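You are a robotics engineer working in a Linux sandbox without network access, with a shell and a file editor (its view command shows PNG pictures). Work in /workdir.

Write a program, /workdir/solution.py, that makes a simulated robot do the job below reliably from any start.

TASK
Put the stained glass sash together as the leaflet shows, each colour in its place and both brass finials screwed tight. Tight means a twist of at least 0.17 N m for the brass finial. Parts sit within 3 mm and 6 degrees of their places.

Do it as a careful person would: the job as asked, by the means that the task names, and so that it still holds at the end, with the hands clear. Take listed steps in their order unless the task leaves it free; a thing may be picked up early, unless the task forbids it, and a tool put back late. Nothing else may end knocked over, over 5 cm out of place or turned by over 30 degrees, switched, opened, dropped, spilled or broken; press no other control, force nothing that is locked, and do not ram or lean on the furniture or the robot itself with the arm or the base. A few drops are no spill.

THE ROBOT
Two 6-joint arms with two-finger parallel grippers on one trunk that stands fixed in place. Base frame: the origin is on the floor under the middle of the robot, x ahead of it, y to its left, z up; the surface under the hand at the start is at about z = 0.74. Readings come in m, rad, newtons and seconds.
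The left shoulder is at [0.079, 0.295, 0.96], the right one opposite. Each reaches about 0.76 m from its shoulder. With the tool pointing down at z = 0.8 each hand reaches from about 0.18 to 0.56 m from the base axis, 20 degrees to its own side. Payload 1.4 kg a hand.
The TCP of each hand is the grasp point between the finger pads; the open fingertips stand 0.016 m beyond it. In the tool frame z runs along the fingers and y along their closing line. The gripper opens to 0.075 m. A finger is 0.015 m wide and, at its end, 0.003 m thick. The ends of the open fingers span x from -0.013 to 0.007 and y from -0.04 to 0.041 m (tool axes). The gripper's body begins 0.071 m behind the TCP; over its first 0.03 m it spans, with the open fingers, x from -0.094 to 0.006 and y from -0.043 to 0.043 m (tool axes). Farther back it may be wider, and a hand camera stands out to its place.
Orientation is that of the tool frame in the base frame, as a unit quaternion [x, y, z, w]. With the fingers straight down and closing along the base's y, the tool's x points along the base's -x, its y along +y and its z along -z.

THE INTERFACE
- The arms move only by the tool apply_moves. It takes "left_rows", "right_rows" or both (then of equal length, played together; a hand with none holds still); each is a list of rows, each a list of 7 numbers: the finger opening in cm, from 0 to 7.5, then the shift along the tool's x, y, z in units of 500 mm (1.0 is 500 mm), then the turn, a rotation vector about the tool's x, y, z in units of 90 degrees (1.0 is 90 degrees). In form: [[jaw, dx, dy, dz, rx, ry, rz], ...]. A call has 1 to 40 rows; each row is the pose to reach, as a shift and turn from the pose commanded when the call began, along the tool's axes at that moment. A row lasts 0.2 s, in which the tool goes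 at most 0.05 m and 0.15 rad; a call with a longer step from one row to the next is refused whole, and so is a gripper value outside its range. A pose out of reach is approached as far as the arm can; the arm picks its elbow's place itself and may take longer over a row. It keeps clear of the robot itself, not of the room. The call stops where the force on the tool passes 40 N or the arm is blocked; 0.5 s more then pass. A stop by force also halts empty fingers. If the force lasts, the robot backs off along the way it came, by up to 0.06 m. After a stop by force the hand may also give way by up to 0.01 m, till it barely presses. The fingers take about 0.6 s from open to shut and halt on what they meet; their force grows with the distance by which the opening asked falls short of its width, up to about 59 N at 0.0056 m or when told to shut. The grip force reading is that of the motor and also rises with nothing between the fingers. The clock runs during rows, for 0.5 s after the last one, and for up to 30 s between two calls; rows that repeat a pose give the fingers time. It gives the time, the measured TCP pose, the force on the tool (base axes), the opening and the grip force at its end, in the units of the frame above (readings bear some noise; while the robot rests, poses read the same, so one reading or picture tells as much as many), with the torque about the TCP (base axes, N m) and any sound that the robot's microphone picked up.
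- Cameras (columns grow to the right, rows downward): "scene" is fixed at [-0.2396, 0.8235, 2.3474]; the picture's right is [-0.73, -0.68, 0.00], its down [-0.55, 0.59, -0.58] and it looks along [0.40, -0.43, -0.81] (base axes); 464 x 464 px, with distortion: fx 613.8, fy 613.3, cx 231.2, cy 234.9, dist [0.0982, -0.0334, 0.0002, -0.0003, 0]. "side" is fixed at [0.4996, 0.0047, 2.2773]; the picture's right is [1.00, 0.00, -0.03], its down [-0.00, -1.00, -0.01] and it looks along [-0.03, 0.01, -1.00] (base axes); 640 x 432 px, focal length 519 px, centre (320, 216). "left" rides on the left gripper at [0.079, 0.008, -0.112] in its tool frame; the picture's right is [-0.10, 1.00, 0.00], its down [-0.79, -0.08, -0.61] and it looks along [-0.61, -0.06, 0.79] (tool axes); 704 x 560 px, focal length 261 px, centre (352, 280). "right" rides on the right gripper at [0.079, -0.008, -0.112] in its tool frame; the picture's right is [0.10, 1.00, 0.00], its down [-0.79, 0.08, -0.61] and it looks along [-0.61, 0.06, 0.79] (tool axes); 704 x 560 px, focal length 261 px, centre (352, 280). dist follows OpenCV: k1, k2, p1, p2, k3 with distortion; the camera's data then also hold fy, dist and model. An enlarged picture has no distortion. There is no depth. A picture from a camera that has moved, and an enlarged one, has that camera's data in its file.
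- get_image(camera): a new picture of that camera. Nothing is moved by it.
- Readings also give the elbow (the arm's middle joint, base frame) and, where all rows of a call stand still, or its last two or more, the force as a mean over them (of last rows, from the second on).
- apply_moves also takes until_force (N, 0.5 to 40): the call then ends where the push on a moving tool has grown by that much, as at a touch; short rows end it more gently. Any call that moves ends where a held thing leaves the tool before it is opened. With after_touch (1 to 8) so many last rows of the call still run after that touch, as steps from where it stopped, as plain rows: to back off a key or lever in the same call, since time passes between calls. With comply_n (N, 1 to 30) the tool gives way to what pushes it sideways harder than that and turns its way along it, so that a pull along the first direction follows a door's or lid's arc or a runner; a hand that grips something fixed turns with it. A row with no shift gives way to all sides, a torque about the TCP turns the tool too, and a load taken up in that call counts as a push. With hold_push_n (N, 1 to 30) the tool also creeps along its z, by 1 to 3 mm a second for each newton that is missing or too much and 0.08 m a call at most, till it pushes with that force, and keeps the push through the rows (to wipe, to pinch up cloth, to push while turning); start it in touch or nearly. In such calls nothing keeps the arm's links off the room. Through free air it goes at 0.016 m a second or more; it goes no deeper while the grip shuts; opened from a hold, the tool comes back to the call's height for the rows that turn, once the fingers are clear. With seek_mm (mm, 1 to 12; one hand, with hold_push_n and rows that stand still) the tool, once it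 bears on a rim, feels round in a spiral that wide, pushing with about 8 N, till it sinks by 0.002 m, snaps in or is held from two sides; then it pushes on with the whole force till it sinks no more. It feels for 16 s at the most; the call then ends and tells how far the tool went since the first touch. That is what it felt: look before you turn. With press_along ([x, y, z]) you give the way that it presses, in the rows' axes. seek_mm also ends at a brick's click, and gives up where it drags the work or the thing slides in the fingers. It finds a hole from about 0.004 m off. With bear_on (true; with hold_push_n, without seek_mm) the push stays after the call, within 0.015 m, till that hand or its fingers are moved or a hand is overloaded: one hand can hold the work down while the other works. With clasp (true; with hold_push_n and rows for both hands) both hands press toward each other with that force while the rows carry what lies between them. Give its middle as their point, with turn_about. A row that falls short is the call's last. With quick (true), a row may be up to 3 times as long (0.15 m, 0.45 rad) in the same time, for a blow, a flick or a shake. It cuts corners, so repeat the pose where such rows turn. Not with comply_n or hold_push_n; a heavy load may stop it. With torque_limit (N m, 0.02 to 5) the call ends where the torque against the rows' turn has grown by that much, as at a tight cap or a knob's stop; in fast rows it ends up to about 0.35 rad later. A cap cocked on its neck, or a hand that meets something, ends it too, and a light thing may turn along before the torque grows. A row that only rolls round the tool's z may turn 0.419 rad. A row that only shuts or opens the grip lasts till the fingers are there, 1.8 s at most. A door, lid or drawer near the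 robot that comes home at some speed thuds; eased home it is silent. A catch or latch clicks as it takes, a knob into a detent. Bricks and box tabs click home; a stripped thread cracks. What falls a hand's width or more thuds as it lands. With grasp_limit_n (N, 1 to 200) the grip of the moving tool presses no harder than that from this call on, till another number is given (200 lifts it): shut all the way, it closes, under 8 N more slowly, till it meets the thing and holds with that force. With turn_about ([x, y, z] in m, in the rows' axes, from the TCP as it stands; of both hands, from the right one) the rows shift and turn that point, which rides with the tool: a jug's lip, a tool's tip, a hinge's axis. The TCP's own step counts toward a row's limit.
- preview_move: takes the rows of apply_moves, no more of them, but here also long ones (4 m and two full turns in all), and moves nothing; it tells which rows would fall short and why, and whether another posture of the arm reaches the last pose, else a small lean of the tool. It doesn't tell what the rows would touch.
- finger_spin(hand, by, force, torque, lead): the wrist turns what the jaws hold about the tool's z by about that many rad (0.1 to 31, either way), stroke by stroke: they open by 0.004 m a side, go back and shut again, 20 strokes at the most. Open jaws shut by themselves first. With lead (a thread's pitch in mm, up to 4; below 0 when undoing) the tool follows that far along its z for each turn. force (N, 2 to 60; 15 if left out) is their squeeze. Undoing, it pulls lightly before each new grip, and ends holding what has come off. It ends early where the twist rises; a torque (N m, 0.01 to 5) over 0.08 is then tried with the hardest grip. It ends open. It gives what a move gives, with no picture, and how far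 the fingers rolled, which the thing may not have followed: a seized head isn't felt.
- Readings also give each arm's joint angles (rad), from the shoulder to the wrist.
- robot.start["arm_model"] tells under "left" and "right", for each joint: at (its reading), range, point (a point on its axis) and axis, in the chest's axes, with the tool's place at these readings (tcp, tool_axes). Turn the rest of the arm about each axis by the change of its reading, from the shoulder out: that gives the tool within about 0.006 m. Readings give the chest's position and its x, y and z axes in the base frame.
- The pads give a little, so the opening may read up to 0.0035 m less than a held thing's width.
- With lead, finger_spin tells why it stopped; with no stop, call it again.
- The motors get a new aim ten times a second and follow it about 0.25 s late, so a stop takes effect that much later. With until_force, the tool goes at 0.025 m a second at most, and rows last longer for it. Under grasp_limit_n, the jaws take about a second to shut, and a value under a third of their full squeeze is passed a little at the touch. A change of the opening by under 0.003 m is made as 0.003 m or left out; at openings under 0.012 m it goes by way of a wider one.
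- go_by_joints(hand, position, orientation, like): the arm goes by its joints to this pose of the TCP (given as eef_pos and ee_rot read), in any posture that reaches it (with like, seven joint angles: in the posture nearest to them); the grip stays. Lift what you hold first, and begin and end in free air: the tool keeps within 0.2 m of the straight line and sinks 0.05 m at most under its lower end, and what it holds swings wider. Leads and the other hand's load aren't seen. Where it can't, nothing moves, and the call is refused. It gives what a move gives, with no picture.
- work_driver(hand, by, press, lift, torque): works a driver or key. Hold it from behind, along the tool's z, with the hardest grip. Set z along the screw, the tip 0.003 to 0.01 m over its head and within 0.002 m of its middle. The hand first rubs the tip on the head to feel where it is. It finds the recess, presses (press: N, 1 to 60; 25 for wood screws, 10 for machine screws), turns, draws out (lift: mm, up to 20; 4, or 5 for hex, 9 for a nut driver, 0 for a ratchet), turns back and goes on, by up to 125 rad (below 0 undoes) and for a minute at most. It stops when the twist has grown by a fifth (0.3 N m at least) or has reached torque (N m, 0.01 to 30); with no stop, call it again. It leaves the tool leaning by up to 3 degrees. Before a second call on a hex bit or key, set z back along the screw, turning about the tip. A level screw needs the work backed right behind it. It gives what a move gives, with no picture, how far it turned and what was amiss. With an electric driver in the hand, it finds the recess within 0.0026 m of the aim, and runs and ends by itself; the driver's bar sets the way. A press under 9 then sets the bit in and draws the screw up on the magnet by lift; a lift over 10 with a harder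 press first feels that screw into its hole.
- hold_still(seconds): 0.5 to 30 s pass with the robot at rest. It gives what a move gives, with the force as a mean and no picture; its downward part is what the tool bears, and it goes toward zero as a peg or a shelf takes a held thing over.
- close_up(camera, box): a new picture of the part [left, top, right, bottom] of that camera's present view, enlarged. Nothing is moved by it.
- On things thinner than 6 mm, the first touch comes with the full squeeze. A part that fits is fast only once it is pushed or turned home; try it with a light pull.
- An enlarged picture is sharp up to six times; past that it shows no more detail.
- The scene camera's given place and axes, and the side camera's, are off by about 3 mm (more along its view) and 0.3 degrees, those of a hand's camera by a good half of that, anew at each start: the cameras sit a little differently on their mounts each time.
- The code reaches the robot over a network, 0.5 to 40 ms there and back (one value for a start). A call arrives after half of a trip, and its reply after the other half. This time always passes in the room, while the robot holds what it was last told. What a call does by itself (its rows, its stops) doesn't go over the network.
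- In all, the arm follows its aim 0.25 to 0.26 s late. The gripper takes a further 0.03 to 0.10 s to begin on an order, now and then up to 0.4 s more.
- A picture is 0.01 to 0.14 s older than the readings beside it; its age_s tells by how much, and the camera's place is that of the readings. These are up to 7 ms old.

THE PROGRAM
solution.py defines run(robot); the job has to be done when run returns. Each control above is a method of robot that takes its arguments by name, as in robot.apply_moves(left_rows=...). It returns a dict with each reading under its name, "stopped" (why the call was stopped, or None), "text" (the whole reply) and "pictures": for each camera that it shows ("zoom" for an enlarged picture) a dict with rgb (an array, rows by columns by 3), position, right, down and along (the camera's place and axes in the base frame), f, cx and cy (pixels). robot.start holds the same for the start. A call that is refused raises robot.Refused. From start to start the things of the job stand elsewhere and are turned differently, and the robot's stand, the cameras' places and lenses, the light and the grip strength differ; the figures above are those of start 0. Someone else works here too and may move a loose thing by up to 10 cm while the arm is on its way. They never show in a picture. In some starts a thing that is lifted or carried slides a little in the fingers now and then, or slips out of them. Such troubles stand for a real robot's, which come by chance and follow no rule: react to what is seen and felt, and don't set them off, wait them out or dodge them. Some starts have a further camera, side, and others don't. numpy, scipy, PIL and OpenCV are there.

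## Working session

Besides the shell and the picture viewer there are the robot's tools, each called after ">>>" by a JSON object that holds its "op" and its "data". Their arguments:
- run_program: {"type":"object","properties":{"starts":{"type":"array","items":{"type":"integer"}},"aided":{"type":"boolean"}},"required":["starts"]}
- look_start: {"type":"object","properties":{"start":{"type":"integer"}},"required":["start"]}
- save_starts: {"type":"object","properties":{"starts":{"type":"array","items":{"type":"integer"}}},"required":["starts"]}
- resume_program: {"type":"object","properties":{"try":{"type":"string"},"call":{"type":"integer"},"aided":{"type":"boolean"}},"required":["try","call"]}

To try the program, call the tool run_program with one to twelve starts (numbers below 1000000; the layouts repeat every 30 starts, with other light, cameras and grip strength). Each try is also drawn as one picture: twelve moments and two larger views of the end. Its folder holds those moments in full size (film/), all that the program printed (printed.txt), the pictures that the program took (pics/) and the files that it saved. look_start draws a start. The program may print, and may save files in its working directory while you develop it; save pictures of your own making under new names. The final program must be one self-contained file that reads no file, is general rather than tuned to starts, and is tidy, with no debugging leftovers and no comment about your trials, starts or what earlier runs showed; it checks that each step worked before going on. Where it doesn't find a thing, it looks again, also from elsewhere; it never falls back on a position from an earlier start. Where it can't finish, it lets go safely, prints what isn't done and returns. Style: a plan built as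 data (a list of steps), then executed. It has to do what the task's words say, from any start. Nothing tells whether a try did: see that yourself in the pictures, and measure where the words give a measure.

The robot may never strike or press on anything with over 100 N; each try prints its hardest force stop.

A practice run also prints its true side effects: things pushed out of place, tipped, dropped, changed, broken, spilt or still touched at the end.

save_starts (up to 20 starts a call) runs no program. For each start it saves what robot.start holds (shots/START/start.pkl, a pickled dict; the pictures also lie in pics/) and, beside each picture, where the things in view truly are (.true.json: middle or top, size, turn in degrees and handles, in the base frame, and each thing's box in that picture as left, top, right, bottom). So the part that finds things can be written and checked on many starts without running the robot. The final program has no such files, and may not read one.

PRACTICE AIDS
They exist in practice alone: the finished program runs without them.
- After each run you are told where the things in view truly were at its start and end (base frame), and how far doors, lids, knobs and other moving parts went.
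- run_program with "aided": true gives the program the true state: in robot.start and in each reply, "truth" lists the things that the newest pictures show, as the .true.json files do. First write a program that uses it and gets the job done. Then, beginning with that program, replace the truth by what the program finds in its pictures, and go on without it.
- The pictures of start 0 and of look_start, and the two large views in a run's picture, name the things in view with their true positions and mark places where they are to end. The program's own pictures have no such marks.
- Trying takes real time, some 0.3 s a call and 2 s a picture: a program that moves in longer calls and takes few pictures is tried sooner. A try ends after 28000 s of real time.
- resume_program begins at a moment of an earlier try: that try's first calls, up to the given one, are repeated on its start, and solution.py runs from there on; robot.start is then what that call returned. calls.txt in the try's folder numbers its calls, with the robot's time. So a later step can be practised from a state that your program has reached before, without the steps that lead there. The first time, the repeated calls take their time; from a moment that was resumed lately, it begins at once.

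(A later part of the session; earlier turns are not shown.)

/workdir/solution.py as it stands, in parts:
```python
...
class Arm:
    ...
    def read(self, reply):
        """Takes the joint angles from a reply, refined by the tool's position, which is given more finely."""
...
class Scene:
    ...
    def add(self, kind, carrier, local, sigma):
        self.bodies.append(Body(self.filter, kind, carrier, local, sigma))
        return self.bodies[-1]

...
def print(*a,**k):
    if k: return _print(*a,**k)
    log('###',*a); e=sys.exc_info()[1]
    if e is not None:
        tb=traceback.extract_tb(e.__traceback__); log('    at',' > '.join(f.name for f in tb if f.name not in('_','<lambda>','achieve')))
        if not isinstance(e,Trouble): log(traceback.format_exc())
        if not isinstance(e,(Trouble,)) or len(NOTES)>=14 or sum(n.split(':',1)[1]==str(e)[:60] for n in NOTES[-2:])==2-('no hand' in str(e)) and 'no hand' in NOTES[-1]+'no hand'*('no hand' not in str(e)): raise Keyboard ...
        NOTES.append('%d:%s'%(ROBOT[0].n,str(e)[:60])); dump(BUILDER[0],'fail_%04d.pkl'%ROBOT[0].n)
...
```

View /workdir/scratch/a.png

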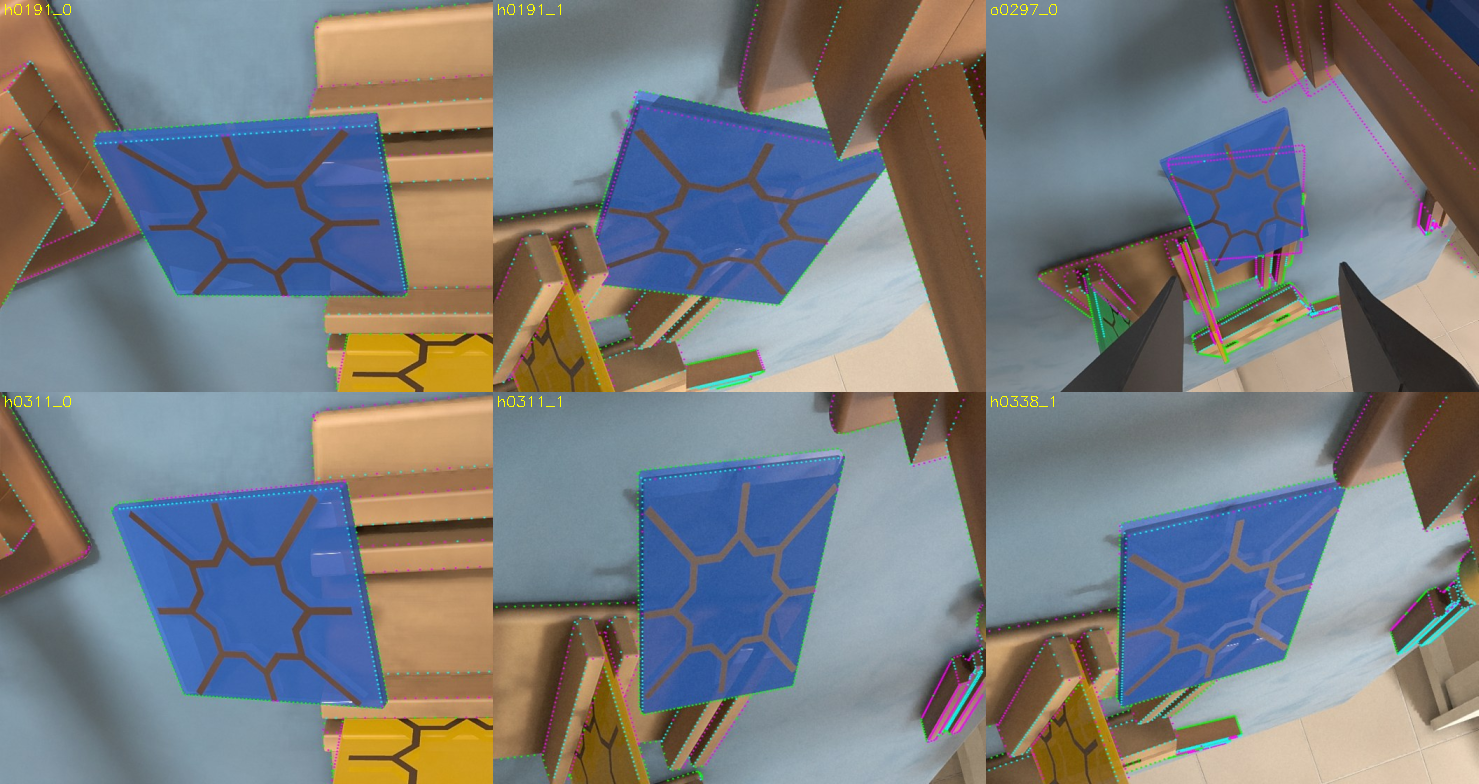

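```bash
cd /workdir; for n in 347 351 355 358 372; do echo == $n; grep -B2 -A1 "### Could" runs/037_start$n/log.txt | grep -v "^--" | awk '/DROP/{s=3} s>0{s--; next} {print}' | cut -c1-150 | grep -v "look\|settle" | head -14; done
```

```text
== 347
[117 202s w507]     at install > transfer
[138 238s w611] take upright left hand grasp [   0.    0.  115. -176.    0.   39.]  at [33.  21.5 82.3]
[143 259s w628]   LOST l upright 0.21/0.13/0.21/0.15 d[ 0. -0.  0.  0.  0.  0.]
[143 259s w629] ### Couldn't set in the upright at -43.7 mm yet: the upright isn't where it was.
[143 259s w629]     at install > transfer > take > locate
[285 505s w1067]     at install > transfer
[342 618s w1218] ### Couldn't set in the red pane at 0 mm yet: the red pane isn't where it was.
[342 618s w1218]     at install > fetch > prepare > transfer > take
== 351
[90 142s w440]   width 19.0 force 60
[92 147s w449]    ! apply_moves stopped in row 9 (left hand): the held thing left the tool; the commanded pose is now the measured one
[92 147s w449] ### Couldn't bring the frame and the parts in reach yet: the left hand was stopped: stopped in row 9 (left hand): the held thing left t
[92 147s w449]     at prepare > carry > travel > follow > send
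[176 290s w650]     at install > transfer
[242 409s w846] take finial left hand grasp [-10.  -3.  16.  62.  80.  80.] rough at [25.1 28.9 75.2]
[245 414s w854]   LOST l finial 0.00/0.00/0.00/0.01/0.00/0.00/0.00 d[0. 0. 0. 0. 0. 0.]
[245 414s w854] ### Couldn't set in the upright at 43.7 mm yet: the finial isn't where it was.
[245 414s w854]     at install > fetch > prepare > carry > take > locate
[299 496s w983]     at install > transfer
== 355
[274 467s w973]     at install > transfer
[315 551s w1092]   width 0.0 force 39
[323 566s w1104]   LOST r blue pane 0.00/0.00/0.00/0.00 d[-0.  0.  0.  0.  0.  0.]
[323 566s w1104] ### Couldn't set in the blue pane at -87.4 mm yet: the blue pane isn't where it was.
[323 566s w1104]     at install > fetch > prepare > carry > set_down > locate
[347 613s w1168]   width 0.0 force 38
[355 624s w1178]   LOST r blue pane 0.02/0.03/0.03/0.06 d[0. 0. 0. 0. 0. 0.]
[355 624s w1178] ### Couldn't set in the blue pane at -87.4 mm yet: the blue pane isn't where it was.
[355 624s w1178]     at install > fetch > prepare > carry > set_down > locate
[508 854s w1472]   width 19.0 force 50
== 358
[110 172s w457] take finial left hand grasp [-10.   0.   4.   0.  55.   0.]  at [64.   4.2 75.2]
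[112 178s w463]   LOST l finial 0.00/0.00/0.00/0.00/0.00/0.00/-0.00 d[-0. -0.  0.  0.  0.  0.]
[112 178s w463] ### Couldn't bring the frame and the parts in reach yet: the finial isn't where it was.
[112 178s w463]     at prepare > carry > take > locate
[244 410s w819]     at install > transfer
[393 613s w1165]   width 0.0 force 40
[401 621s w1174]   LOST l blue pane 0.00/0.02/0.00/0.06 d[0. 0. 0. 0. 0. 0.]
[401 621s w1174] ### Couldn't set in the blue pane at -87.4 mm yet: the blue pane isn't where it was.
[401 621s w1174]     at install > fetch > prepare > carry > set_down > locate
[557 849s w1496]   width 18.8 force 52
== 372
[36 72s w275]   width 19.4 force 56
[38 76s w286]    ! apply_moves stopped in row 6 (right hand): the held thing left the tool; the commanded pose is now the measured one
[38 76s w286] ### Couldn't bring the frame and the parts in reach yet: the right hand was stopped: stopped in row 6 (right hand): the held thing left 
[38 76s w286]     at prepare > carry > travel > follow > send
[324 622s w1582]     at install > transfer
[389 778s w1802]   width 3.0 force 56
[391 783s w1807]    ! apply_moves stopped in row 4 (left hand): the held thing left the tool; the commanded pose is now the measured one
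[391 783s w1807] ### Couldn't set in the blue pane at -87.4 mm yet: the left hand was stopped: stopped in row 4 (left hand): the held thing left the t
[391 783s w1807]     at install > fetch > prepare > transfer > insert > travel > follow > send
[476 958s w2096]     at install > transfer
```

```bash
cd /workdir; for n in 355 358; do echo == $n; grep "DROP\|hunt\|CARRY\|take\|down at" runs/037_start$n/log.txt | awk '/DROP.*pane/{p=1} p' | cut -c1-120 | head -16; done; awk -F'[][ ]' '$2>=326 && $2<=345' runs/037_start347/log.txt | cut -c1-130 | head -20;  awk -F'[][ ]' '$2>=138 && $2<=150' runs/037_start347/log.txt | cut -c1-130 | head -20
```

```text
== 355
[273 466s w972] DROP blue pane after 0.22 [389.93 -92.56 946.37]
[290 506s w1045]   hunt blue pane True 46 [369.3  -87.83 757.13] [0.06 0.91 0.41]
[290 506s w1049] CARRY cross bar to (32,56,-126)
[290 506s w1049] take cross bar left hand grasp [  22.   -0.   23. -177.    0.   31.]  at [44.5 -9.3 74.7]
[308 542s w1082]   down at (32,56,-126)
[308 542s w1082] CARRY blue pane to (50,-7,-90)
[308 542s w1082] take blue pane right hand grasp [  1.  24.  39.  93. -84.  43.] rough at [36.9 -8.8 75.7]
[338 591s w1152]   hunt blue pane True 64 [375.48 -87.51 754.76] [-0.    0.91  0.41]
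[338 591s w1155] CARRY blue pane to (46,-9,-93)
[339 604s w1158] take blue pane right hand grasp [  3.  24.  35.  92. -47.  16.] rough at [37.5 -8.8 75.5]
[368 646s w1220]   hunt blue pane True 59 [377.2  -87.82 745.82] [-0.    0.99  0.17]
[368 646s w1225] CARRY blue pane to (47,-7,-91)
[369 658s w1228] take blue pane left hand grasp [  -7.   24.   32.  -30.  110. -110.] rough at [37.7 -8.8 74.6]
[386 680s w1251]   down at (46,-7,-192)
[386 680s w1253] take blue pane right hand grasp [  35.   16.   32.  -21. -116.  116.]  at [42.3 -6.7 74.2]
[421 726s w1313] take blue pane right hand grasp [  29.   -0.   69. -176.    0.   39.]  at [ 56.8 -29.4  78.4]
== 358
[243 410s w817] DROP blue pane after 0.24 [378.08 194.72 993.5 ]
[259 443s w885]   hunt blue pane True 61 [369.73 239.62 745.5 ] [0.05 1.   0.07]
[259 443s w885] take blue pane right hand grasp [   7.   -0.   69. -174.    0.   47.]  at [ 42.6 -20.6  77.8]
[331 531s w1037] take red pane right hand grasp [ -1.   0.  70.   0. 160.   0.]  at [ 53.8 -16.4  77.8]
[385 594s w1149] CARRY blue pane to (35,32,-0)
[386 603s w1155] take blue pane left hand grasp [   1.   22.   31.   38. -104.  104.] rough at [37.  24.  74.6]
[409 637s w1196] CARRY blue pane to (49,17,64)
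[409 637s w1196] take blue pane left hand grasp [  -9.   16.   32.  -38.  104. -104.]  at [34.9 26.6 74.2]
[427 667s w1235]   down at (49,17,-33)
[427 667s w1235] take blue pane left hand grasp [-37.  15.  32.  88.  24.  24.]  at [52.1 15.9 74.2]
[461 716s w1316] take blue pane left hand grasp [-32.   0.  60.   0. 135.   0.]  at [45.9 31.  78.4]
[512 781s w1410] take blue pane right hand grasp [  8.   0.  69.   0. 150.   0.]  at [ 53.6 -16.5  77.8]
[550 835s w1486] take cross bar right hand grasp [ -4.   0.  23.   0. 160.   0.]  at [ 37.9 -46.1  74.7]
[559 852s w1500] DROP cross bar after 0.08 [ 390.2  -440.01  829.11]
[568 874s w1523] take cross bar right hand grasp [ -4.   0.  23.   0. 160.   0.]  at [ 38.7 -43.4  74.7]
[326 596s w1195]   look r red pane 0.67 d[-0.3  0.1 -0.4  0.2  0.9  0.2]
[332 601s w1203]   look r red pane 0.67 d[-0.3 -0.   0.   0.   0.1  0. ]
[332 601s w1203]   down at (45,-12,-150)
[332 601s w1203] take red pane left hand grasp [ 35.  17.  32.  88. -24. -24.]  at [ 48.1 -12.1  74.2]
[335 610s w1211]   look l red pane 0.72 d[-0.1 -0.   0.1  0.   0.1  0. ]
[337 612s w1214]   look l red pane 0.72 d[ 0.1 -0.   0.   0.   0.   0. ]
[340 616s w1217]   settle 2 [ 1.5  -0.23 -1.52] -> [-0.46  0.57 -1.41] [ 0.    0.01 -0.24]
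[342 618s w1218] ### Couldn't set in the red pane at 0 mm yet: the red pane isn't where it was.
[342 618s w1218]     at install > fetch > prepare > transfer > take
[138 238s w611]   hunt upright True 16 67 13 20 [329.93 214.64 822.6 ] [-0. -0.  1.]
[138 238s w611] take upright left hand grasp [   0.    0.  115. -176.    0.   39.]  at [33.  21.5 82.3]
[143 259s w628]   LOST l upright 0.21/0.13/0.21/0.15 d[ 0. -0.  0.  0.  0.  0.]
[143 259s w629] ### Couldn't set in the upright at -43.7 mm yet: the upright isn't where it was.
[143 259s w629]     at install > transfer > take > locate
[148 269s w650]   LOST lr upright 0.04/0.06/0.04/0.03 d[ 0. -0.  0.  0.  0.  0.]
```

```bash
cd /workdir; export OMP_NUM_THREADS=1; cat dev/build.sh; sh dev/build.sh; wc solution.py; sed -n 1,40p solution.py; python - <<'E'
import ast,re,collections
s=open('/workdir/solution.py').read(); t=ast.parse(s)
names=collections.Counter(re.findall(r'[A-Za-z_]\w*',s))
defs=set()
for n in ast.walk(t):
    if isinstance(n,(ast.FunctionDef,ast.ClassDef)): defs.add(n.name)
    if isinstance(n,ast.Name) and isinstance(n.ctx,ast.Store): defs.add(n.id)
    if isinstance(n,ast.Attribute) and isinstance(n.ctx,ast.Store): defs.add(n.attr)
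    if isinstance(n,ast.arg): defs.add(n.arg)
    if isinstance(n,ast.alias): defs.add(n.asname or n.name)
print('once:',[d for d in defs if names[d]<2])
print('long:',collections.Counter(len(l)//10*10 for l in s.splitlines() if len(l)>119))
E
```

```text
#!/bin/sh
# usage: build.sh [extra files]  -> solution.py
cd /workdir; if [ $# -eq 0 ]; then cat src/[a-z]_*.py > solution.py; else cat src/[a-z]_*.py dev/devlib.py "$@" > solution.py; fi; python -m py_compile solution.py
  2586  17471 145907 solution.py
"""Assembles the stained glass sash.

The program keeps a model of the table top, with the pose of every part, of both hands and of the cameras in one
Kalman filter. Pictures correct the model by fitting the parts' edges; all moves are planned in the model.
"""
import contextlib
import itertools
from collections import namedtuple

import cv2
import numpy as np
from scipy.linalg import block_diag
from scipy.spatial import ConvexHull
from scipy.spatial.distance import cdist
from scipy.spatial.transform import Rotation

# ---------------------------------------------------------------------------------------------------------------------
# Geometry. Lengths are in metres, angles in radians; a pose is a 4 x 4 matrix, a twist a shift and a rotation vector.

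MM, DEG = 0.001, np.pi / 180
X, Y, Z = np.eye(3)
TABLE_Z = 0.74


class Trouble(Exception):
    """A step did not work out."""


def unit(v):
    return v / np.maximum(np.linalg.norm(v, axis=-1, keepdims=True), 1e-12)


def skew(v):
    return np.array([[0, -v[2], v[1]], [v[2], 0, -v[0]], [-v[1], v[0], 0]])


def shift(v):
    """The pose (or poses) that only shifts by v."""
    v = np.asarray(v, float)
    T = np.zeros(v.shape[:-1] + (4, 4)) + np.eye(4)
once: []
long: Counter({120: 121, 130: 54, 140: 17, 150: 2})
```

>>> {"op": "run_program", "data": {"starts": [373,374,375,376,379,380,383,386,389,390,395,398]}}

```text
start 373: the program ran to its end; ended at 1760 s after 1106 calls; force stops 0; side effects: none; picture: runs/038_start373/film.png
truly, at the start (base frame, m): sash frame middle [0.51, 0.035, 0.837], turned 98.0 degrees; upright bar middle [0.461, 0.429, 0.828], turned -104.0 degrees; upright bar middle [0.53, 0.412, 0.828], turned -104.0 degrees; blue pane middle [0.574, 0.281, 0.778], turned -82.0 degrees; red pane middle [0.553, -0.256, 0.778], turned -84.0 degrees; blue pane middle [0.434, -0.269, 0.778], turned -84.0 degrees; yellow pane middle [0.493, -0.262, 0.778], turned -84.0 degrees; green pane middle [0.692, 0.299, 0.778], turned -82.0 degrees; yellow pane middle [0.633, 0.29, 0.778], turned -82.0 degrees; cross bar middle [0.467, 0.277, 0.747], turned 123.0 degrees; cross bar middle [0.662, 0.125, 0.747], turned -93.0 degrees; cross bar middle [0.366, 0.057, 0.747], turned -77.0 degrees; head rail middle [0.305, 0.004, 0.75], turned -87.0 degrees; brass finial middle [0.322, 0.216, 0.752], turned 93.0 degrees; brass finial middle [0.616, -0.103, 0.752], turned -175.0 degrees; pane rack middle [0.493, -0.262, 0.75], turned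 -84.0 degrees
truly, at the end (base frame, m): sash frame middle [0.398, 0.004, 0.837], turned 90.0 degrees; upright bar middle [0.398, 0.048, 0.831], turned 89.0 degrees; upright bar middle [0.397, -0.04, 0.831], turned 89.0 degrees; blue pane middle [0.398, 0.092, 0.798], turned -90.0 degrees; red pane middle [0.398, 0.005, 0.798], turned -90.0 degrees; blue pane middle [0.397, -0.084, 0.798], turned -91.0 degrees; yellow pane middle [0.396, -0.083, 0.87], turned 90.0 degrees; green pane middle [0.397, 0.004, 0.87], turned -90.0 degrees; yellow pane middle [0.398, 0.091, 0.87], turned -91.0 degrees; cross bar middle [0.399, 0.091, 0.834], turned 89.0 degrees; cross bar middle [0.397, 0.005, 0.834], turned 89.0 degrees; cross bar middle [0.397, -0.084, 0.834], turned -90.0 degrees; head rail middle [0.397, 0.003, 0.913], turned -91.0 degrees; brass finial middle [0.399, 0.14, 0.939], turned 140.0 degrees; brass finial middle [0.397, -0.132, 0.939], turned -82.0 degrees; mullion block middle [0.495, 0.421, 0.751], turned -104.0 degrees
The sash is put together and both finials are tight.

start 374: the program ran to its end; ended at 1658 s after 984 calls; force stops 0; side effects: none; picture: runs/038_start374/film.png
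truly, at the start (base frame, m): sash frame middle [0.567, 0.036, 0.837], turned -76.0 degrees; upright bar middle [0.362, 0.41, 0.828], turned -69.0 degrees; upright bar middle [0.428, 0.435, 0.828], turned -69.0 degrees; blue pane middle [0.52, 0.306, 0.778], turned -84.0 degrees; red pane middle [0.564, -0.227, 0.778], turned -76.0 degrees; blue pane middle [0.447, -0.257, 0.778], turned -76.0 degrees; yellow pane middle [0.506, -0.242, 0.778], turned -76.0 degrees; green pane middle [0.639, 0.32, 0.778], turned -84.0 degrees; yellow pane middle [0.58, 0.313, 0.778], turned -84.0 degrees; cross bar middle [0.431, -0.026, 0.747], turned -77.0 degrees; cross bar middle [0.32, -0.228, 0.747], turned -171.0 degrees; cross bar middle [0.445, 0.13, 0.747], turned 105.0 degrees; head rail middle [0.286, 0.306, 0.75], turned 90.0 degrees; brass finial middle [0.518, 0.457, 0.752], turned 107.0 degrees; brass finial middle [0.372, -0.335, 0.752], turned 46.0 degrees; mullion block middle [0.395, 0.423, 0.751], turned -69.0 degrees
truly, at the end (base frame, m): sash frame middle [0.348, 0.001, 0.837], turned -91.0 degrees; upright bar middle [0.347, -0.043, 0.831], turned 89.0 degrees; upright bar middle [0.348, 0.044, 0.831], turned 89.0 degrees; blue pane middle [0.349, 0.089, 0.798], turned -91.0 degrees; red pane middle [0.348, 0.001, 0.798], turned 89.0 degrees; blue pane middle [0.347, -0.086, 0.798], turned 89.0 degrees; yellow pane middle [0.347, -0.086, 0.87], turned -91.0 degrees; green pane middle [0.348, 0.001, 0.87], turned -91.0 degrees; yellow pane middle [0.349, 0.088, 0.87], turned -90.0 degrees; cross bar middle [0.348, 0.001, 0.834], turned -91.0 degrees; cross bar middle [0.346, -0.087, 0.834], turned -91.0 degrees; cross bar middle [0.348, 0.089, 0.834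], turned 90.0 degrees; head rail middle [0.347, 0.0, 0.913], turned 89.0 degrees; brass finial middle [0.349, 0.137, 0.939], turned 118.0 degrees; brass finial middle [0.346, -0.135, 0.939], turned -126.0 degrees; mullion block middle [0.395, 0.423, 0.751], turned -69.0 degrees
Couldn't bring the frame and the parts in reach yet: the left hand was stopped: stopped in row 10 (left hand): the held thing left the tool; the commanded pose is now the measured one.
Couldn't bring the frame and the parts in reach yet: the frame isn't where it was.
The sash is put together and both finials are tight.

start 375: the program ran to its end; ended at 799 s after 470 calls; force stops 0; side effects: none; picture: runs/038_start375/film.png
truly, at the start (base frame, m): sash frame middle [0.661, 0.074, 0.837], turned -166.0 degrees; upright bar middle [0.51, 0.373, 0.828], turned -120.0 degrees; upright bar middle [0.571, 0.338, 0.828], turned -120.0 degrees; blue pane middle [0.471, 0.23, 0.778], turned -99.0 degrees; red pane middle [0.595, -0.309, 0.778], turned -112.0 degrees; blue pane middle [0.484, -0.265, 0.778], turned -112.0 degrees; yellow pane middle [0.54, -0.287, 0.778], turned -112.0 degrees; green pane middle [0.589, 0.212, 0.778], turned -99.0 degrees; yellow pane middle [0.53, 0.221, 0.778], turned -99.0 degrees; cross bar middle [0.479, -0.158, 0.747], turned 133.0 degrees; cross bar middle [0.346, 0.173, 0.747], turned 62.0 degrees; cross bar middle [0.714, -0.057, 0.747], turned -91.0 degrees; head rail middle [0.336, -0.041, 0.75], turned -96.0 degrees; brass finial middle [0.393, 0.271, 0.752], turned 111.0 degrees; brass finial middle [0.548, -0.13, 0.752], turned -109.0 degrees; mullion block middle [0.541, 0.356, 0.751], turned -120.0 degrees
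truly, at the end (base frame, m): sash frame middle [0.372, -0.075, 0.837], turned -91.0 degrees; upright bar middle [0.373, -0.031, 0.831], turned 89.0 degrees; upright bar middle [0.371, -0.119, 0.831], turned 89.0 degrees; blue pane middle [0.374, 0.013, 0.798], turned 89.0 degrees; red pane middle [0.372, -0.076, 0.798], turned -91.0 degrees; blue pane middle [0.369, -0.163, 0.798], turned -91.0 degrees; yellow pane middle [0.522, -0.287, 0.778], turned -112.0 degrees; green pane middle [0.563, 0.213, 0.778], turned -98.0 degrees; yellow pane middle [0.504, 0.221, 0.778], turned -98.0 degrees; cross bar middle [0.37, -0.163, 0.834], turned -91.0 degrees; cross bar middle [0.372, -0.075, 0.834], turned -92.0 degrees; cross bar middle [0.714, -0.057, 0.747], turned -91.0 degrees; head rail middle [0.46, -0.501, 0.75], turned -175.0 degrees; brass finial middle [0.403, 0.431, 0.752], turned 5.0 degrees; brass finial middle [0.548, -0.13, 0.752], turned -109.0 degrees
Couldn't set in the cross bar at -87.4 mm yet: the cross bar isn't where it was.
Couldn't set in the cross bar at 87.4 mm yet: no hand can bring the cross bar to its seat.
Couldn't set in the cross bar at 87.4 mm yet: no hand can bring the cross bar to its seat.
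Couldn't set in the cross bar at 87.4 mm yet: no hand can bring the cross bar to its seat.
Couldn't set in the cross bar at 87.4 mm yet: no hand can bring the cross bar to its seat.
Couldn't set in the cross bar at 87.4 mm yet: no hand can bring the cross bar to its seat.
Couldn't set in the cross bar at 87.4 mm yet: no hand can bring the cross bar to its seat.
Couldn't set in the cross bar at 87.4 mm yet: no hand can bring the cross bar to its seat.
Couldn't set in the cross bar at 87.4 mm yet: no hand can bring the cross bar to its seat.
Couldn't set in the cross bar at 87.4 mm yet: no hand can bring the cross bar to its seat.
Couldn't set in the cross bar at 87.4 mm yet: no hand can bring the cross bar to its seat.
Couldn't set in the cross bar at 87.4 mm yet: no hand can bring the cross bar to its seat.
Couldn't set in the cross bar at 87.4 mm yet: no hand can bring the cross bar to its seat.
Not done: set in the cross bar at 87.4 mm; set in the yellow pane at 87.4 mm; set in the green pane at 0 mm; set in the yellow pane at -87.4 mm; set in the head rail at 0 mm; put on the finial at -136 mm; tighten the finial at -136 mm; put on the finial at 136 mm; tighten the finial at 136 mm; put the racks back and clear the hands

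start 376: the program ran to its end; ended at 1712 s after 1060 calls; force stops 0; side effects: none; picture: runs/038_start376/film.png
truly, at the start (base frame, m): sash frame middle [0.539, -0.016, 0.837], turned -79.0 degrees; upright bar middle [0.41, 0.362, 0.828], turned -99.0 degrees; upright bar middle [0.479, 0.352, 0.828], turned -99.0 degrees; blue pane middle [0.474, 0.229, 0.778], turned -94.0 degrees; red pane middle [0.485, -0.297, 0.778], turned -62.0 degrees; blue pane middle [0.379, -0.354, 0.778], turned -62.0 degrees; yellow pane middle [0.432, -0.325, 0.778], turned -62.0 degrees; green pane middle [0.594, 0.222, 0.778], turned -94.0 degrees; yellow pane middle [0.534, 0.225, 0.778], turned -94.0 degrees; cross bar middle [0.657, 0.271, 0.747], turned 87.0 degrees; cross bar middle [0.35, 0.253, 0.747], turned -29.0 degrees; cross bar middle [0.295, -0.304, 0.747], turned -105.0 degrees; head rail middle [0.397, 0.02, 0.75], turned 92.0 degrees; brass finial middle [0.33, 0.183, 0.752], turned 83.0 degrees; brass finial middle [0.321, -0.146, 0.752], turned 36.0 degrees; mullion block middle [0.445, 0.357, 0.751], turned -99.0 degrees
truly, at the end (base frame, m): sash frame middle [0.369, -0.013, 0.837], turned -81.0 degrees; upright bar middle [0.361, 0.03, 0.831], turned 99.0 degrees; upright bar middle [0.376, -0.056, 0.831], turned 101.0 degrees; blue pane middle [0.354, 0.073, 0.798], turned -81.0 degrees; red pane middle [0.368, -0.013, 0.798], turned 100.0 degrees; blue pane middle [0.383, -0.1, 0.798], turned 99.0 degrees; yellow pane middle [0.384, -0.1, 0.87], turned 99.0 degrees; green pane middle [0.368, -0.013, 0.87], turned -80.0 degrees; yellow pane middle [0.354, 0.073, 0.87], turned 99.0 degrees; cross bar middle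 [0.368, -0.014, 0.834], turned 100.0 degrees; cross bar middle [0.354, 0.073, 0.834], turned -80.0 degrees; cross bar middle [0.383, -0.1, 0.834], turned -80.0 degrees; head rail middle [0.369, -0.014, 0.913], turned 100.0 degrees; brass finial middle [0.346, 0.121, 0.939], turned 99.0 degrees; brass finial middle [0.391, -0.148, 0.939], turned 127.0 degrees; mullion block middle [0.443, 0.357, 0.751], turned -99.0 degrees
Couldn't put on the finial at -136 mm yet: the right hand was stopped: stopped in row 5 (right hand): the held thing left the tool; the commanded pose is now the measured one.
The sash is put together and both finials are tight.

start 379: the program ran to its end; ended at 1539 s after 920 calls; force stops 0; side effects: none; picture: runs/038_start379/film.png
truly, at the start (base frame, m): sash frame middle [0.479, 0.014, 0.837], turned -93.0 degrees; upright bar middle [0.323, 0.304, 0.828], turned -57.0 degrees; upright bar middle [0.382, 0.341, 0.828], turned -57.0 degrees; blue pane middle [0.47, 0.246, 0.778], turned -82.0 degrees; red pane middle [0.551, -0.29, 0.778], turned -87.0 degrees; blue pane middle [0.431, -0.296, 0.778], turned -87.0 degrees; yellow pane middle [0.491, -0.293, 0.778], turned -87.0 degrees; green pane middle [0.589, 0.262, 0.778], turned -82.0 degrees; yellow pane middle [0.53, 0.254, 0.778], turned -82.0 degrees; cross bar middle [0.563, -0.152, 0.747], turned 92.0 degrees; cross bar middle [0.381, -0.046, 0.747], turned -82.0 degrees; cross bar middle [0.251, -0.019, 0.747], turned -90.0 degrees; head rail middle [0.319, 0.019, 0.75], turned -84.0 degrees; brass finial middle [0.619, 0.36, 0.752], turned 106.0 degrees; brass finial middle [0.363, -0.195, 0.752], turned -41.0 degrees; mullion block middle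 [0.352, 0.323, 0.751], turned -57.0 degrees
truly, at the end (base frame, m): sash frame middle [0.354, 0.049, 0.837], turned -81.0 degrees; upright bar middle [0.361, 0.006, 0.831], turned -81.0 degrees; upright bar middle [0.347, 0.093, 0.831], turned -81.0 degrees; blue pane middle [0.34, 0.136, 0.798], turned -81.0 degrees; red pane middle [0.354, 0.049, 0.798], turned -81.0 degrees; blue pane middle [0.368, -0.037, 0.798], turned -81.0 degrees; yellow pane middle [0.369, -0.037, 0.87], turned -81.0 degrees; green pane middle [0.354, 0.049, 0.87], turned 99.0 degrees; yellow pane middle [0.34, 0.136, 0.87], turned 99.0 degrees; cross bar middle [0.354, 0.049, 0.834], turned 99.0 degrees; cross bar middle [0.369, -0.037, 0.834], turned -81.0 degrees; cross bar middle [0.34, 0.136, 0.834], turned -81.0 degrees; head rail middle [0.354, 0.05, 0.913], turned -81.0 degrees; brass finial middle [0.332, 0.184, 0.939], turned -118.0 degrees; brass finial middle [0.376, -0.085, 0.939], turned -144.0 degrees; mullion block middle [0.351, 0.322, 0.751], turned -57.0 degrees
The sash is put together and both finials are tight.

start 380: the program ran to its end; ended at 1744 s after 1066 calls; force stops 0; side effects: none; picture: runs/038_start380/film.png
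truly, at the start (base frame, m): sash frame middle [0.614, 0.023, 0.837], turned -159.0 degrees; upright bar middle [0.53, 0.374, 0.828], turned -96.0 degrees; upright bar middle [0.6, 0.366, 0.828], turned -96.0 degrees; blue pane middle [0.491, 0.202, 0.778], turned -100.0 degrees; red pane middle [0.59, -0.315, 0.778], turned -90.0 degrees; blue pane middle [0.47, -0.315, 0.778], turned -90.0 degrees; yellow pane middle [0.53, -0.315, 0.778], turned -90.0 degrees; green pane middle [0.609, 0.18, 0.778], turned -100.0 degrees; yellow pane middle [0.55, 0.191, 0.778], turned -100.0 degrees; cross bar middle [0.326, 0.181, 0.747], turned -93.0 degrees; cross bar middle [0.538, -0.149, 0.747], turned 6.0 degrees; cross bar middle [0.626, -0.409, 0.747], turned 33.0 degrees; head rail middle [0.322, -0.059, 0.75], turned 80.0 degrees; brass finial middle [0.389, 0.217, 0.752], turned -126.0 degrees; brass finial middle [0.668, -0.297, 0.752], turned -74.0 degrees; mullion block middle [0.565, 0.37, 0.751], turned -96.0 degrees
truly, at the end (base frame, m): sash frame middle [0.347, -0.037, 0.837], turned -91.0 degrees; upright bar middle [0.347, 0.006, 0.831], turned 89.0 degrees; upright bar middle [0.346, -0.081, 0.831], turned -91.0 degrees; blue pane middle [0.349, 0.05, 0.798], turned 89.0 degrees; red pane middle [0.346, -0.037, 0.798], turned 89.0 degrees; blue pane middle [0.345, -0.125, 0.798], turned 89.0 degrees; yellow pane middle [0.346, -0.125, 0.87], turned 89.0 degrees; green pane middle [0.346, -0.037, 0.87], turned -91.0 degrees; yellow pane middle [0.348, 0.051, 0.87], turned 89.0 degrees; cross bar middle [0.348, 0.05, 0.834], turned 89.0 degrees; cross bar middle [0.347, -0.037, 0.834], turned 89.0 degrees; cross bar middle [0.345, -0.124, 0.834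], turned 89.0 degrees; head rail middle [0.347, -0.037, 0.913], turned 89.0 degrees; brass finial middle [0.344, -0.174, 0.939], turned -70.0 degrees; brass finial middle [0.349, 0.099, 0.939], turned 118.0 degrees
The sash is put together and both finials are tight.

start 383: the program ran to its end; ended at 1745 s after 1050 calls; force stops 0; side effects: none; picture: runs/038_start383/film.png
truly, at the start (base frame, m): sash frame middle [0.652, 0.006, 0.837], turned 140.0 degrees; upright bar middle [0.449, 0.374, 0.828], turned -82.0 degrees; upright bar middle [0.519, 0.385, 0.828], turned -82.0 degrees; blue pane middle [0.374, 0.236, 0.778], turned -105.0 degrees; red pane middle [0.509, -0.285, 0.778], turned -73.0 degrees; blue pane middle [0.395, -0.32, 0.778], turned -73.0 degrees; yellow pane middle [0.452, -0.303, 0.778], turned -73.0 degrees; green pane middle [0.491, 0.205, 0.778], turned -105.0 degrees; yellow pane middle [0.433, 0.22, 0.778], turned -105.0 degrees; cross bar middle [0.355, 0.405, 0.747], turned -47.0 degrees; cross bar middle [0.415, -0.175, 0.747], turned -14.0 degrees; cross bar middle [0.665, -0.203, 0.747], turned 104.0 degrees; head rail middle [0.303, -0.192, 0.75], turned 82.0 degrees; brass finial middle [0.694, 0.252, 0.752], turned -58.0 degrees; brass finial middle [0.528, -0.185, 0.752], turned 36.0 degrees; mullion block middle [0.484, 0.379, 0.751], turned -82.0 degrees
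truly, at the end (base frame, m): sash frame middle [0.342, -0.021, 0.837], turned 90.0 degrees; upright bar middle [0.343, -0.065, 0.831], turned 90.0 degrees; upright bar middle [0.342, 0.023, 0.831], turned 90.0 degrees; blue pane middle [0.342, 0.067, 0.798], turned -90.0 degrees; red pane middle [0.343, -0.02, 0.798], turned 90.0 degrees; blue pane middle [0.342, -0.109, 0.798], turned 90.0 degrees; yellow pane middle [0.342, -0.109, 0.87], turned 91.0 degrees; green pane middle [0.342, -0.02, 0.87], turned 90.0 degrees; yellow pane middle [0.341, 0.067, 0.87], turned 90.0 degrees; cross bar middle [0.343, -0.021, 0.834], turned -90.0 degrees; cross bar middle [0.342, 0.067, 0.834], turned -90.0 degrees; cross bar middle [0.343, -0.109, 0.834], turned -90.0 degrees; head rail middle [0.342, -0.02, 0.913], turned 90.0 degrees; brass finial middle [0.342, 0.115, 0.939], turned -123.0 degrees; brass finial middle [0.343, -0.157, 0.939], turned -116.0 degrees; mullion block middle [0.484, 0.379, 0.751], turned -82.0 degrees
The sash is put together and both finials are tight.

start 386: the program ran to its end; ended at 1850 s after 1187 calls; force stops 0; side effects: none; picture: runs/038_start386/film.png
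truly, at the start (base frame, m): sash frame middle [0.48, -0.165, 0.837], turned 91.0 degrees; upright bar middle [0.432, 0.193, 0.828], turned -124.0 degrees; upright bar middle [0.491, 0.154, 0.828], turned -124.0 degrees; blue pane middle [0.597, 0.155, 0.778], turned -106.0 degrees; red pane middle [0.606, -0.463, 0.778], turned -94.0 degrees; blue pane middle [0.486, -0.455, 0.778], turned -94.0 degrees; yellow pane middle [0.546, -0.459, 0.778], turned -94.0 degrees; green pane middle [0.712, 0.122, 0.778], turned -106.0 degrees; yellow pane middle [0.655, 0.138, 0.778], turned -106.0 degrees; cross bar middle [0.336, 0.264, 0.747], turned 1.0 degrees; cross bar middle [0.584, -0.185, 0.747], turned 95.0 degrees; cross bar middle [0.336, -0.517, 0.747], turned -22.0 degrees; head rail middle [0.38, -0.284, 0.75], turned -86.0 degrees; brass finial middle [0.381, -0.01, 0.752], turned -89.0 degrees; brass finial middle [0.306, -0.004, 0.752], turned 152.0 degrees; mullion block middle [0.461, 0.173, 0.751], turned -124.0 degrees
truly, at the end (base frame, m): sash frame middle [0.377, -0.039, 0.837], turned 99.0 degrees; upright bar middle [0.371, 0.004, 0.831], turned -81.0 degrees; upright bar middle [0.384, -0.083, 0.831], turned 98.0 degrees; blue pane middle [0.391, -0.126, 0.798], turned -82.0 degrees; red pane middle [0.377, -0.04, 0.798], turned 99.0 degrees; blue pane middle [0.363, 0.047, 0.798], turned 99.0 degrees; yellow pane middle [0.391, -0.125, 0.87], turned -81.0 degrees; green pane middle [0.378, -0.039, 0.87], turned -81.0 degrees; yellow pane middle [0.363, 0.047, 0.87], turned -80.0 degrees; cross bar middle [0.363, 0.048, 0.834], turned -80.0 degrees; cross bar middle [0.377, -0.04, 0.834], turned -81.0 degrees; cross bar middle [0.392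, -0.126, 0.834], turned 99.0 degrees; head rail middle [0.377, -0.039, 0.913], turned -81.0 degrees; brass finial middle [0.356, 0.095, 0.939], turned 132.0 degrees; brass finial middle [0.399, -0.174, 0.939], turned -81.0 degrees
Couldn't bring the frame and the parts in reach yet: the left hand was stopped: stopped in row 7 (left hand): the held thing left the tool; the commanded pose is now the measured one.
The sash is put together and both finials are tight.

start 389: the program ran to its end; ended at 1682 s after 1008 calls; force stops 0; side effects: none; picture: runs/038_start389/film.png
truly, at the start (base frame, m): sash frame middle [0.482, 0.037, 0.837], turned -91.0 degrees; upright bar middle [0.486, 0.397, 0.828], turned -60.0 degrees; upright bar middle [0.547, 0.431, 0.828], turned -60.0 degrees; blue pane middle [0.407, 0.278, 0.778], turned -94.0 degrees; red pane middle [0.569, -0.255, 0.778], turned -88.0 degrees; blue pane middle [0.449, -0.259, 0.778], turned -88.0 degrees; yellow pane middle [0.509, -0.257, 0.778], turned -88.0 degrees; green pane middle [0.526, 0.27, 0.778], turned -94.0 degrees; yellow pane middle [0.466, 0.274, 0.778], turned -94.0 degrees; cross bar middle [0.381, 0.094, 0.747], turned -175.0 degrees; cross bar middle [0.282, 0.125, 0.747], turned 78.0 degrees; cross bar middle [0.603, -0.114, 0.747], turned -132.0 degrees; head rail middle [0.379, -0.179, 0.75], turned 88.0 degrees; brass finial middle [0.334, 0.249, 0.752], turned 100.0 degrees; brass finial middle [0.403, -0.383, 0.752], turned -56.0 degrees; mullion block middle [0.517, 0.414, 0.751], turned -60.0 degrees
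truly, at the end (base frame, m): sash frame middle [0.381, 0.002, 0.837], turned -90.0 degrees; upright bar middle [0.381, -0.042, 0.831], turned -91.0 degrees; upright bar middle [0.381, 0.046, 0.831], turned -89.0 degrees; blue pane middle [0.381, 0.09, 0.798], turned -90.0 degrees; red pane middle [0.381, 0.003, 0.798], turned -90.0 degrees; blue pane middle [0.381, -0.086, 0.798], turned -90.0 degrees; yellow pane middle [0.382, -0.086, 0.87], turned 90.0 degrees; green pane middle [0.382, 0.003, 0.87], turned 90.0 degrees; yellow pane middle [0.381, 0.089, 0.87], turned 90.0 degrees; cross bar middle [0.382, -0.086, 0.834], turned -90.0 degrees; cross bar middle [0.381, 0.089, 0.834], turned 90.0 degrees; cross bar middle [0.381, 0.002, 0.834], turned -90.0 degrees; head rail middle [0.382, 0.003, 0.913], turned 90.0 degrees; brass finial middle [0.381, 0.138, 0.939], turned 172.0 degrees; brass finial middle [0.382, -0.134, 0.939], turned -156.0 degrees; mullion block middle [0.516, 0.414, 0.751], turned -60.0 degrees
Couldn't set in the cross bar at 87.4 mm yet: the cross bar isn't where it was.
The sash is put together and both finials are tight.

start 390: the program ran to its end; ended at 1710 s after 1007 calls; force stops 0; side effects: none; picture: runs/038_start390/film.png
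truly, at the start (base frame, m): sash frame middle [0.514, 0.026, 0.837], turned -90.0 degrees; upright bar middle [0.339, 0.453, 0.828], turned -82.0 degrees; upright bar middle [0.408, 0.463, 0.828], turned -82.0 degrees; blue pane middle [0.57, 0.29, 0.778], turned -81.0 degrees; red pane middle [0.584, -0.26, 0.778], turned -108.0 degrees; blue pane middle [0.47, -0.223, 0.778], turned -108.0 degrees; yellow pane middle [0.527, -0.241, 0.778], turned -108.0 degrees; green pane middle [0.689, 0.308, 0.778], turned -81.0 degrees; yellow pane middle [0.629, 0.299, 0.778], turned -81.0 degrees; cross bar middle [0.371, 0.339, 0.747], turned -109.0 degrees; cross bar middle [0.444, 0.11, 0.747], turned -98.0 degrees; cross bar middle [0.625, 0.071, 0.747], turned 34.0 degrees; head rail middle [0.359, -0.072, 0.75], turned 94.0 degrees; brass finial middle [0.377, 0.179, 0.752], turned -73.0 degrees; brass finial middle [0.615, -0.045, 0.752], turned -154.0 degrees; mullion block middle [0.374, 0.458, 0.751], turned -82.0 degrees
truly, at the end (base frame, m): sash frame middle [0.347, -0.048, 0.837], turned -89.0 degrees; upright bar middle [0.347, -0.092, 0.831], turned 91.0 degrees; upright bar middle [0.346, -0.005, 0.831], turned 91.0 degrees; blue pane middle [0.346, 0.039, 0.798], turned -89.0 degrees; red pane middle [0.347, -0.048, 0.798], turned -89.0 degrees; blue pane middle [0.348, -0.135, 0.798], turned -89.0 degrees; yellow pane middle [0.348, -0.136, 0.87], turned -89.0 degrees; green pane middle [0.346, -0.049, 0.87], turned -89.0 degrees; yellow pane middle [0.345, 0.039, 0.87], turned -89.0 degrees; cross bar middle [0.345, 0.039, 0.834], turned 91.0 degrees; cross bar middle [0.347, -0.048, 0.834], turned -89.0 degrees; cross bar middle [0.348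, -0.136, 0.834], turned 91.0 degrees; head rail middle [0.347, -0.048, 0.913], turned 91.0 degrees; brass finial middle [0.345, 0.088, 0.939], turned -89.0 degrees; brass finial middle [0.349, -0.185, 0.939], turned -105.0 degrees; mullion block middle [0.374, 0.458, 0.751], turned -82.0 degrees
Couldn't put on the finial at 136 mm yet: the finial isn't where it was.
The sash is put together and both finials are tight.

start 395: the program ran to its end; ended at 1646 s after 947 calls; force stops 0; side effects: none; picture: runs/038_start395/film.png
truly, at the start (base frame, m): sash frame middle [0.514, 0.012, 0.837], turned -82.0 degrees; upright bar middle [0.415, 0.455, 0.828], turned -87.0 degrees; upright bar middle [0.485, 0.459, 0.828], turned -87.0 degrees; blue pane middle [0.516, 0.297, 0.778], turned -80.0 degrees; red pane middle [0.571, -0.259, 0.778], turned -92.0 degrees; blue pane middle [0.451, -0.255, 0.778], turned -92.0 degrees; yellow pane middle [0.511, -0.257, 0.778], turned -92.0 degrees; green pane middle [0.635, 0.317, 0.778], turned -80.0 degrees; yellow pane middle [0.576, 0.307, 0.778], turned -80.0 degrees; cross bar middle [0.414, 0.032, 0.747], turned 81.0 degrees; cross bar middle [0.656, 0.133, 0.747], turned -7.0 degrees; cross bar middle [0.398, -0.107, 0.747], turned -71.0 degrees; head rail middle [0.319, 0.003, 0.75], turned -100.0 degrees; brass finial middle [0.32, 0.341, 0.752], turned -21.0 degrees; brass finial middle [0.381, -0.227, 0.752], turned -126.0 degrees; mullion block middle [0.45, 0.457, 0.751], turned -87.0 degrees
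truly, at the end (base frame, m): sash frame middle [0.325, 0.001, 0.837], turned -91.0 degrees; upright bar middle [0.324, -0.043, 0.831], turned 89.0 degrees; upright bar middle [0.325, 0.044, 0.831], turned 89.0 degrees; blue pane middle [0.325, 0.087, 0.798], turned -91.0 degrees; red pane middle [0.325, 0.001, 0.798], turned 89.0 degrees; blue pane middle [0.324, -0.087, 0.798], turned -91.0 degrees; yellow pane middle [0.324, -0.087, 0.87], turned 89.0 degrees; green pane middle [0.325, 0.0, 0.87], turned -90.0 degrees; yellow pane middle [0.326, 0.088, 0.87], turned 89.0 degrees; cross bar middle [0.326, 0.088, 0.834], turned 89.0 degrees; cross bar middle [0.324, -0.087, 0.834], turned 89.0 degrees; cross bar middle [0.324, 0.001, 0.834], turned -90.0 degrees; head rail middle [0.324, 0.001, 0.913], turned -91.0 degrees; brass finial middle [0.326, 0.137, 0.939], turned 116.0 degrees; brass finial middle [0.323, -0.135, 0.939], turned 100.0 degrees; mullion block middle [0.449, 0.457, 0.751], turned -87.0 degrees
Couldn't bring the frame and the parts in reach yet: the cross bar isn't where it was.
The sash is put together and both finials are tight.

start 398: the program ran to its end; ended at 1522 s after 896 calls; force stops 0; side effects: none; picture: runs/038_start398/film.png
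truly, at the start (base frame, m): sash frame middle [0.475, -0.084, 0.837], turned -91.0 degrees; upright bar middle [0.3, 0.35, 0.828], turned -98.0 degrees; upright bar middle [0.369, 0.34, 0.828], turned -98.0 degrees; blue pane middle [0.342, 0.237, 0.778], turned -100.0 degrees; red pane middle [0.521, -0.313, 0.778], turned -90.0 degrees; blue pane middle [0.401, -0.314, 0.778], turned -90.0 degrees; yellow pane middle [0.461, -0.314, 0.778], turned -90.0 degrees; green pane middle [0.46, 0.216, 0.778], turned -100.0 degrees; yellow pane middle [0.401, 0.226, 0.778], turned -100.0 degrees; cross bar middle [0.611, 0.069, 0.747], turned 174.0 degrees; cross bar middle [0.589, -0.095, 0.747], turned 13.0 degrees; cross bar middle [0.407, -0.409, 0.747], turned -18.0 degrees; head rail middle [0.324, -0.063, 0.75], turned -83.0 degrees; brass finial middle [0.546, 0.118, 0.752], turned 92.0 degrees; brass finial middle [0.394, -0.128, 0.752], turned -135.0 degrees; mullion block middle [0.335, 0.345, 0.751], turned -98.0 degrees
truly, at the end (base frame, m): sash frame middle [0.337, -0.021, 0.837], turned -99.0 degrees; upright bar middle [0.345, 0.022, 0.831], turned 81.0 degrees; upright bar middle [0.33, -0.065, 0.831], turned 80.0 degrees; blue pane middle [0.352, 0.065, 0.798], turned -99.0 degrees; red pane middle [0.338, -0.022, 0.798], turned 80.0 degrees; blue pane middle [0.323, -0.108, 0.798], turned 81.0 degrees; yellow pane middle [0.323, -0.108, 0.87], turned 80.0 degrees; green pane middle [0.338, -0.022, 0.87], turned 81.0 degrees; yellow pane middle [0.352, 0.064, 0.87], turned -99.0 degrees; cross bar middle [0.352, 0.064, 0.834], turned 81.0 degrees; cross bar middle [0.338, -0.022, 0.834], turned 81.0 degrees; cross bar middle [0.323, -0.108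, 0.834], turned 80.0 degrees; head rail middle [0.337, -0.021, 0.913], turned -100.0 degrees; brass finial middle [0.315, -0.155, 0.939], turned 119.0 degrees; brass finial middle [0.36, 0.113, 0.939], turned 125.0 degrees; mullion block middle [0.335, 0.345, 0.751], turned -98.0 degrees
The sash is put together and both finials are tight.
```

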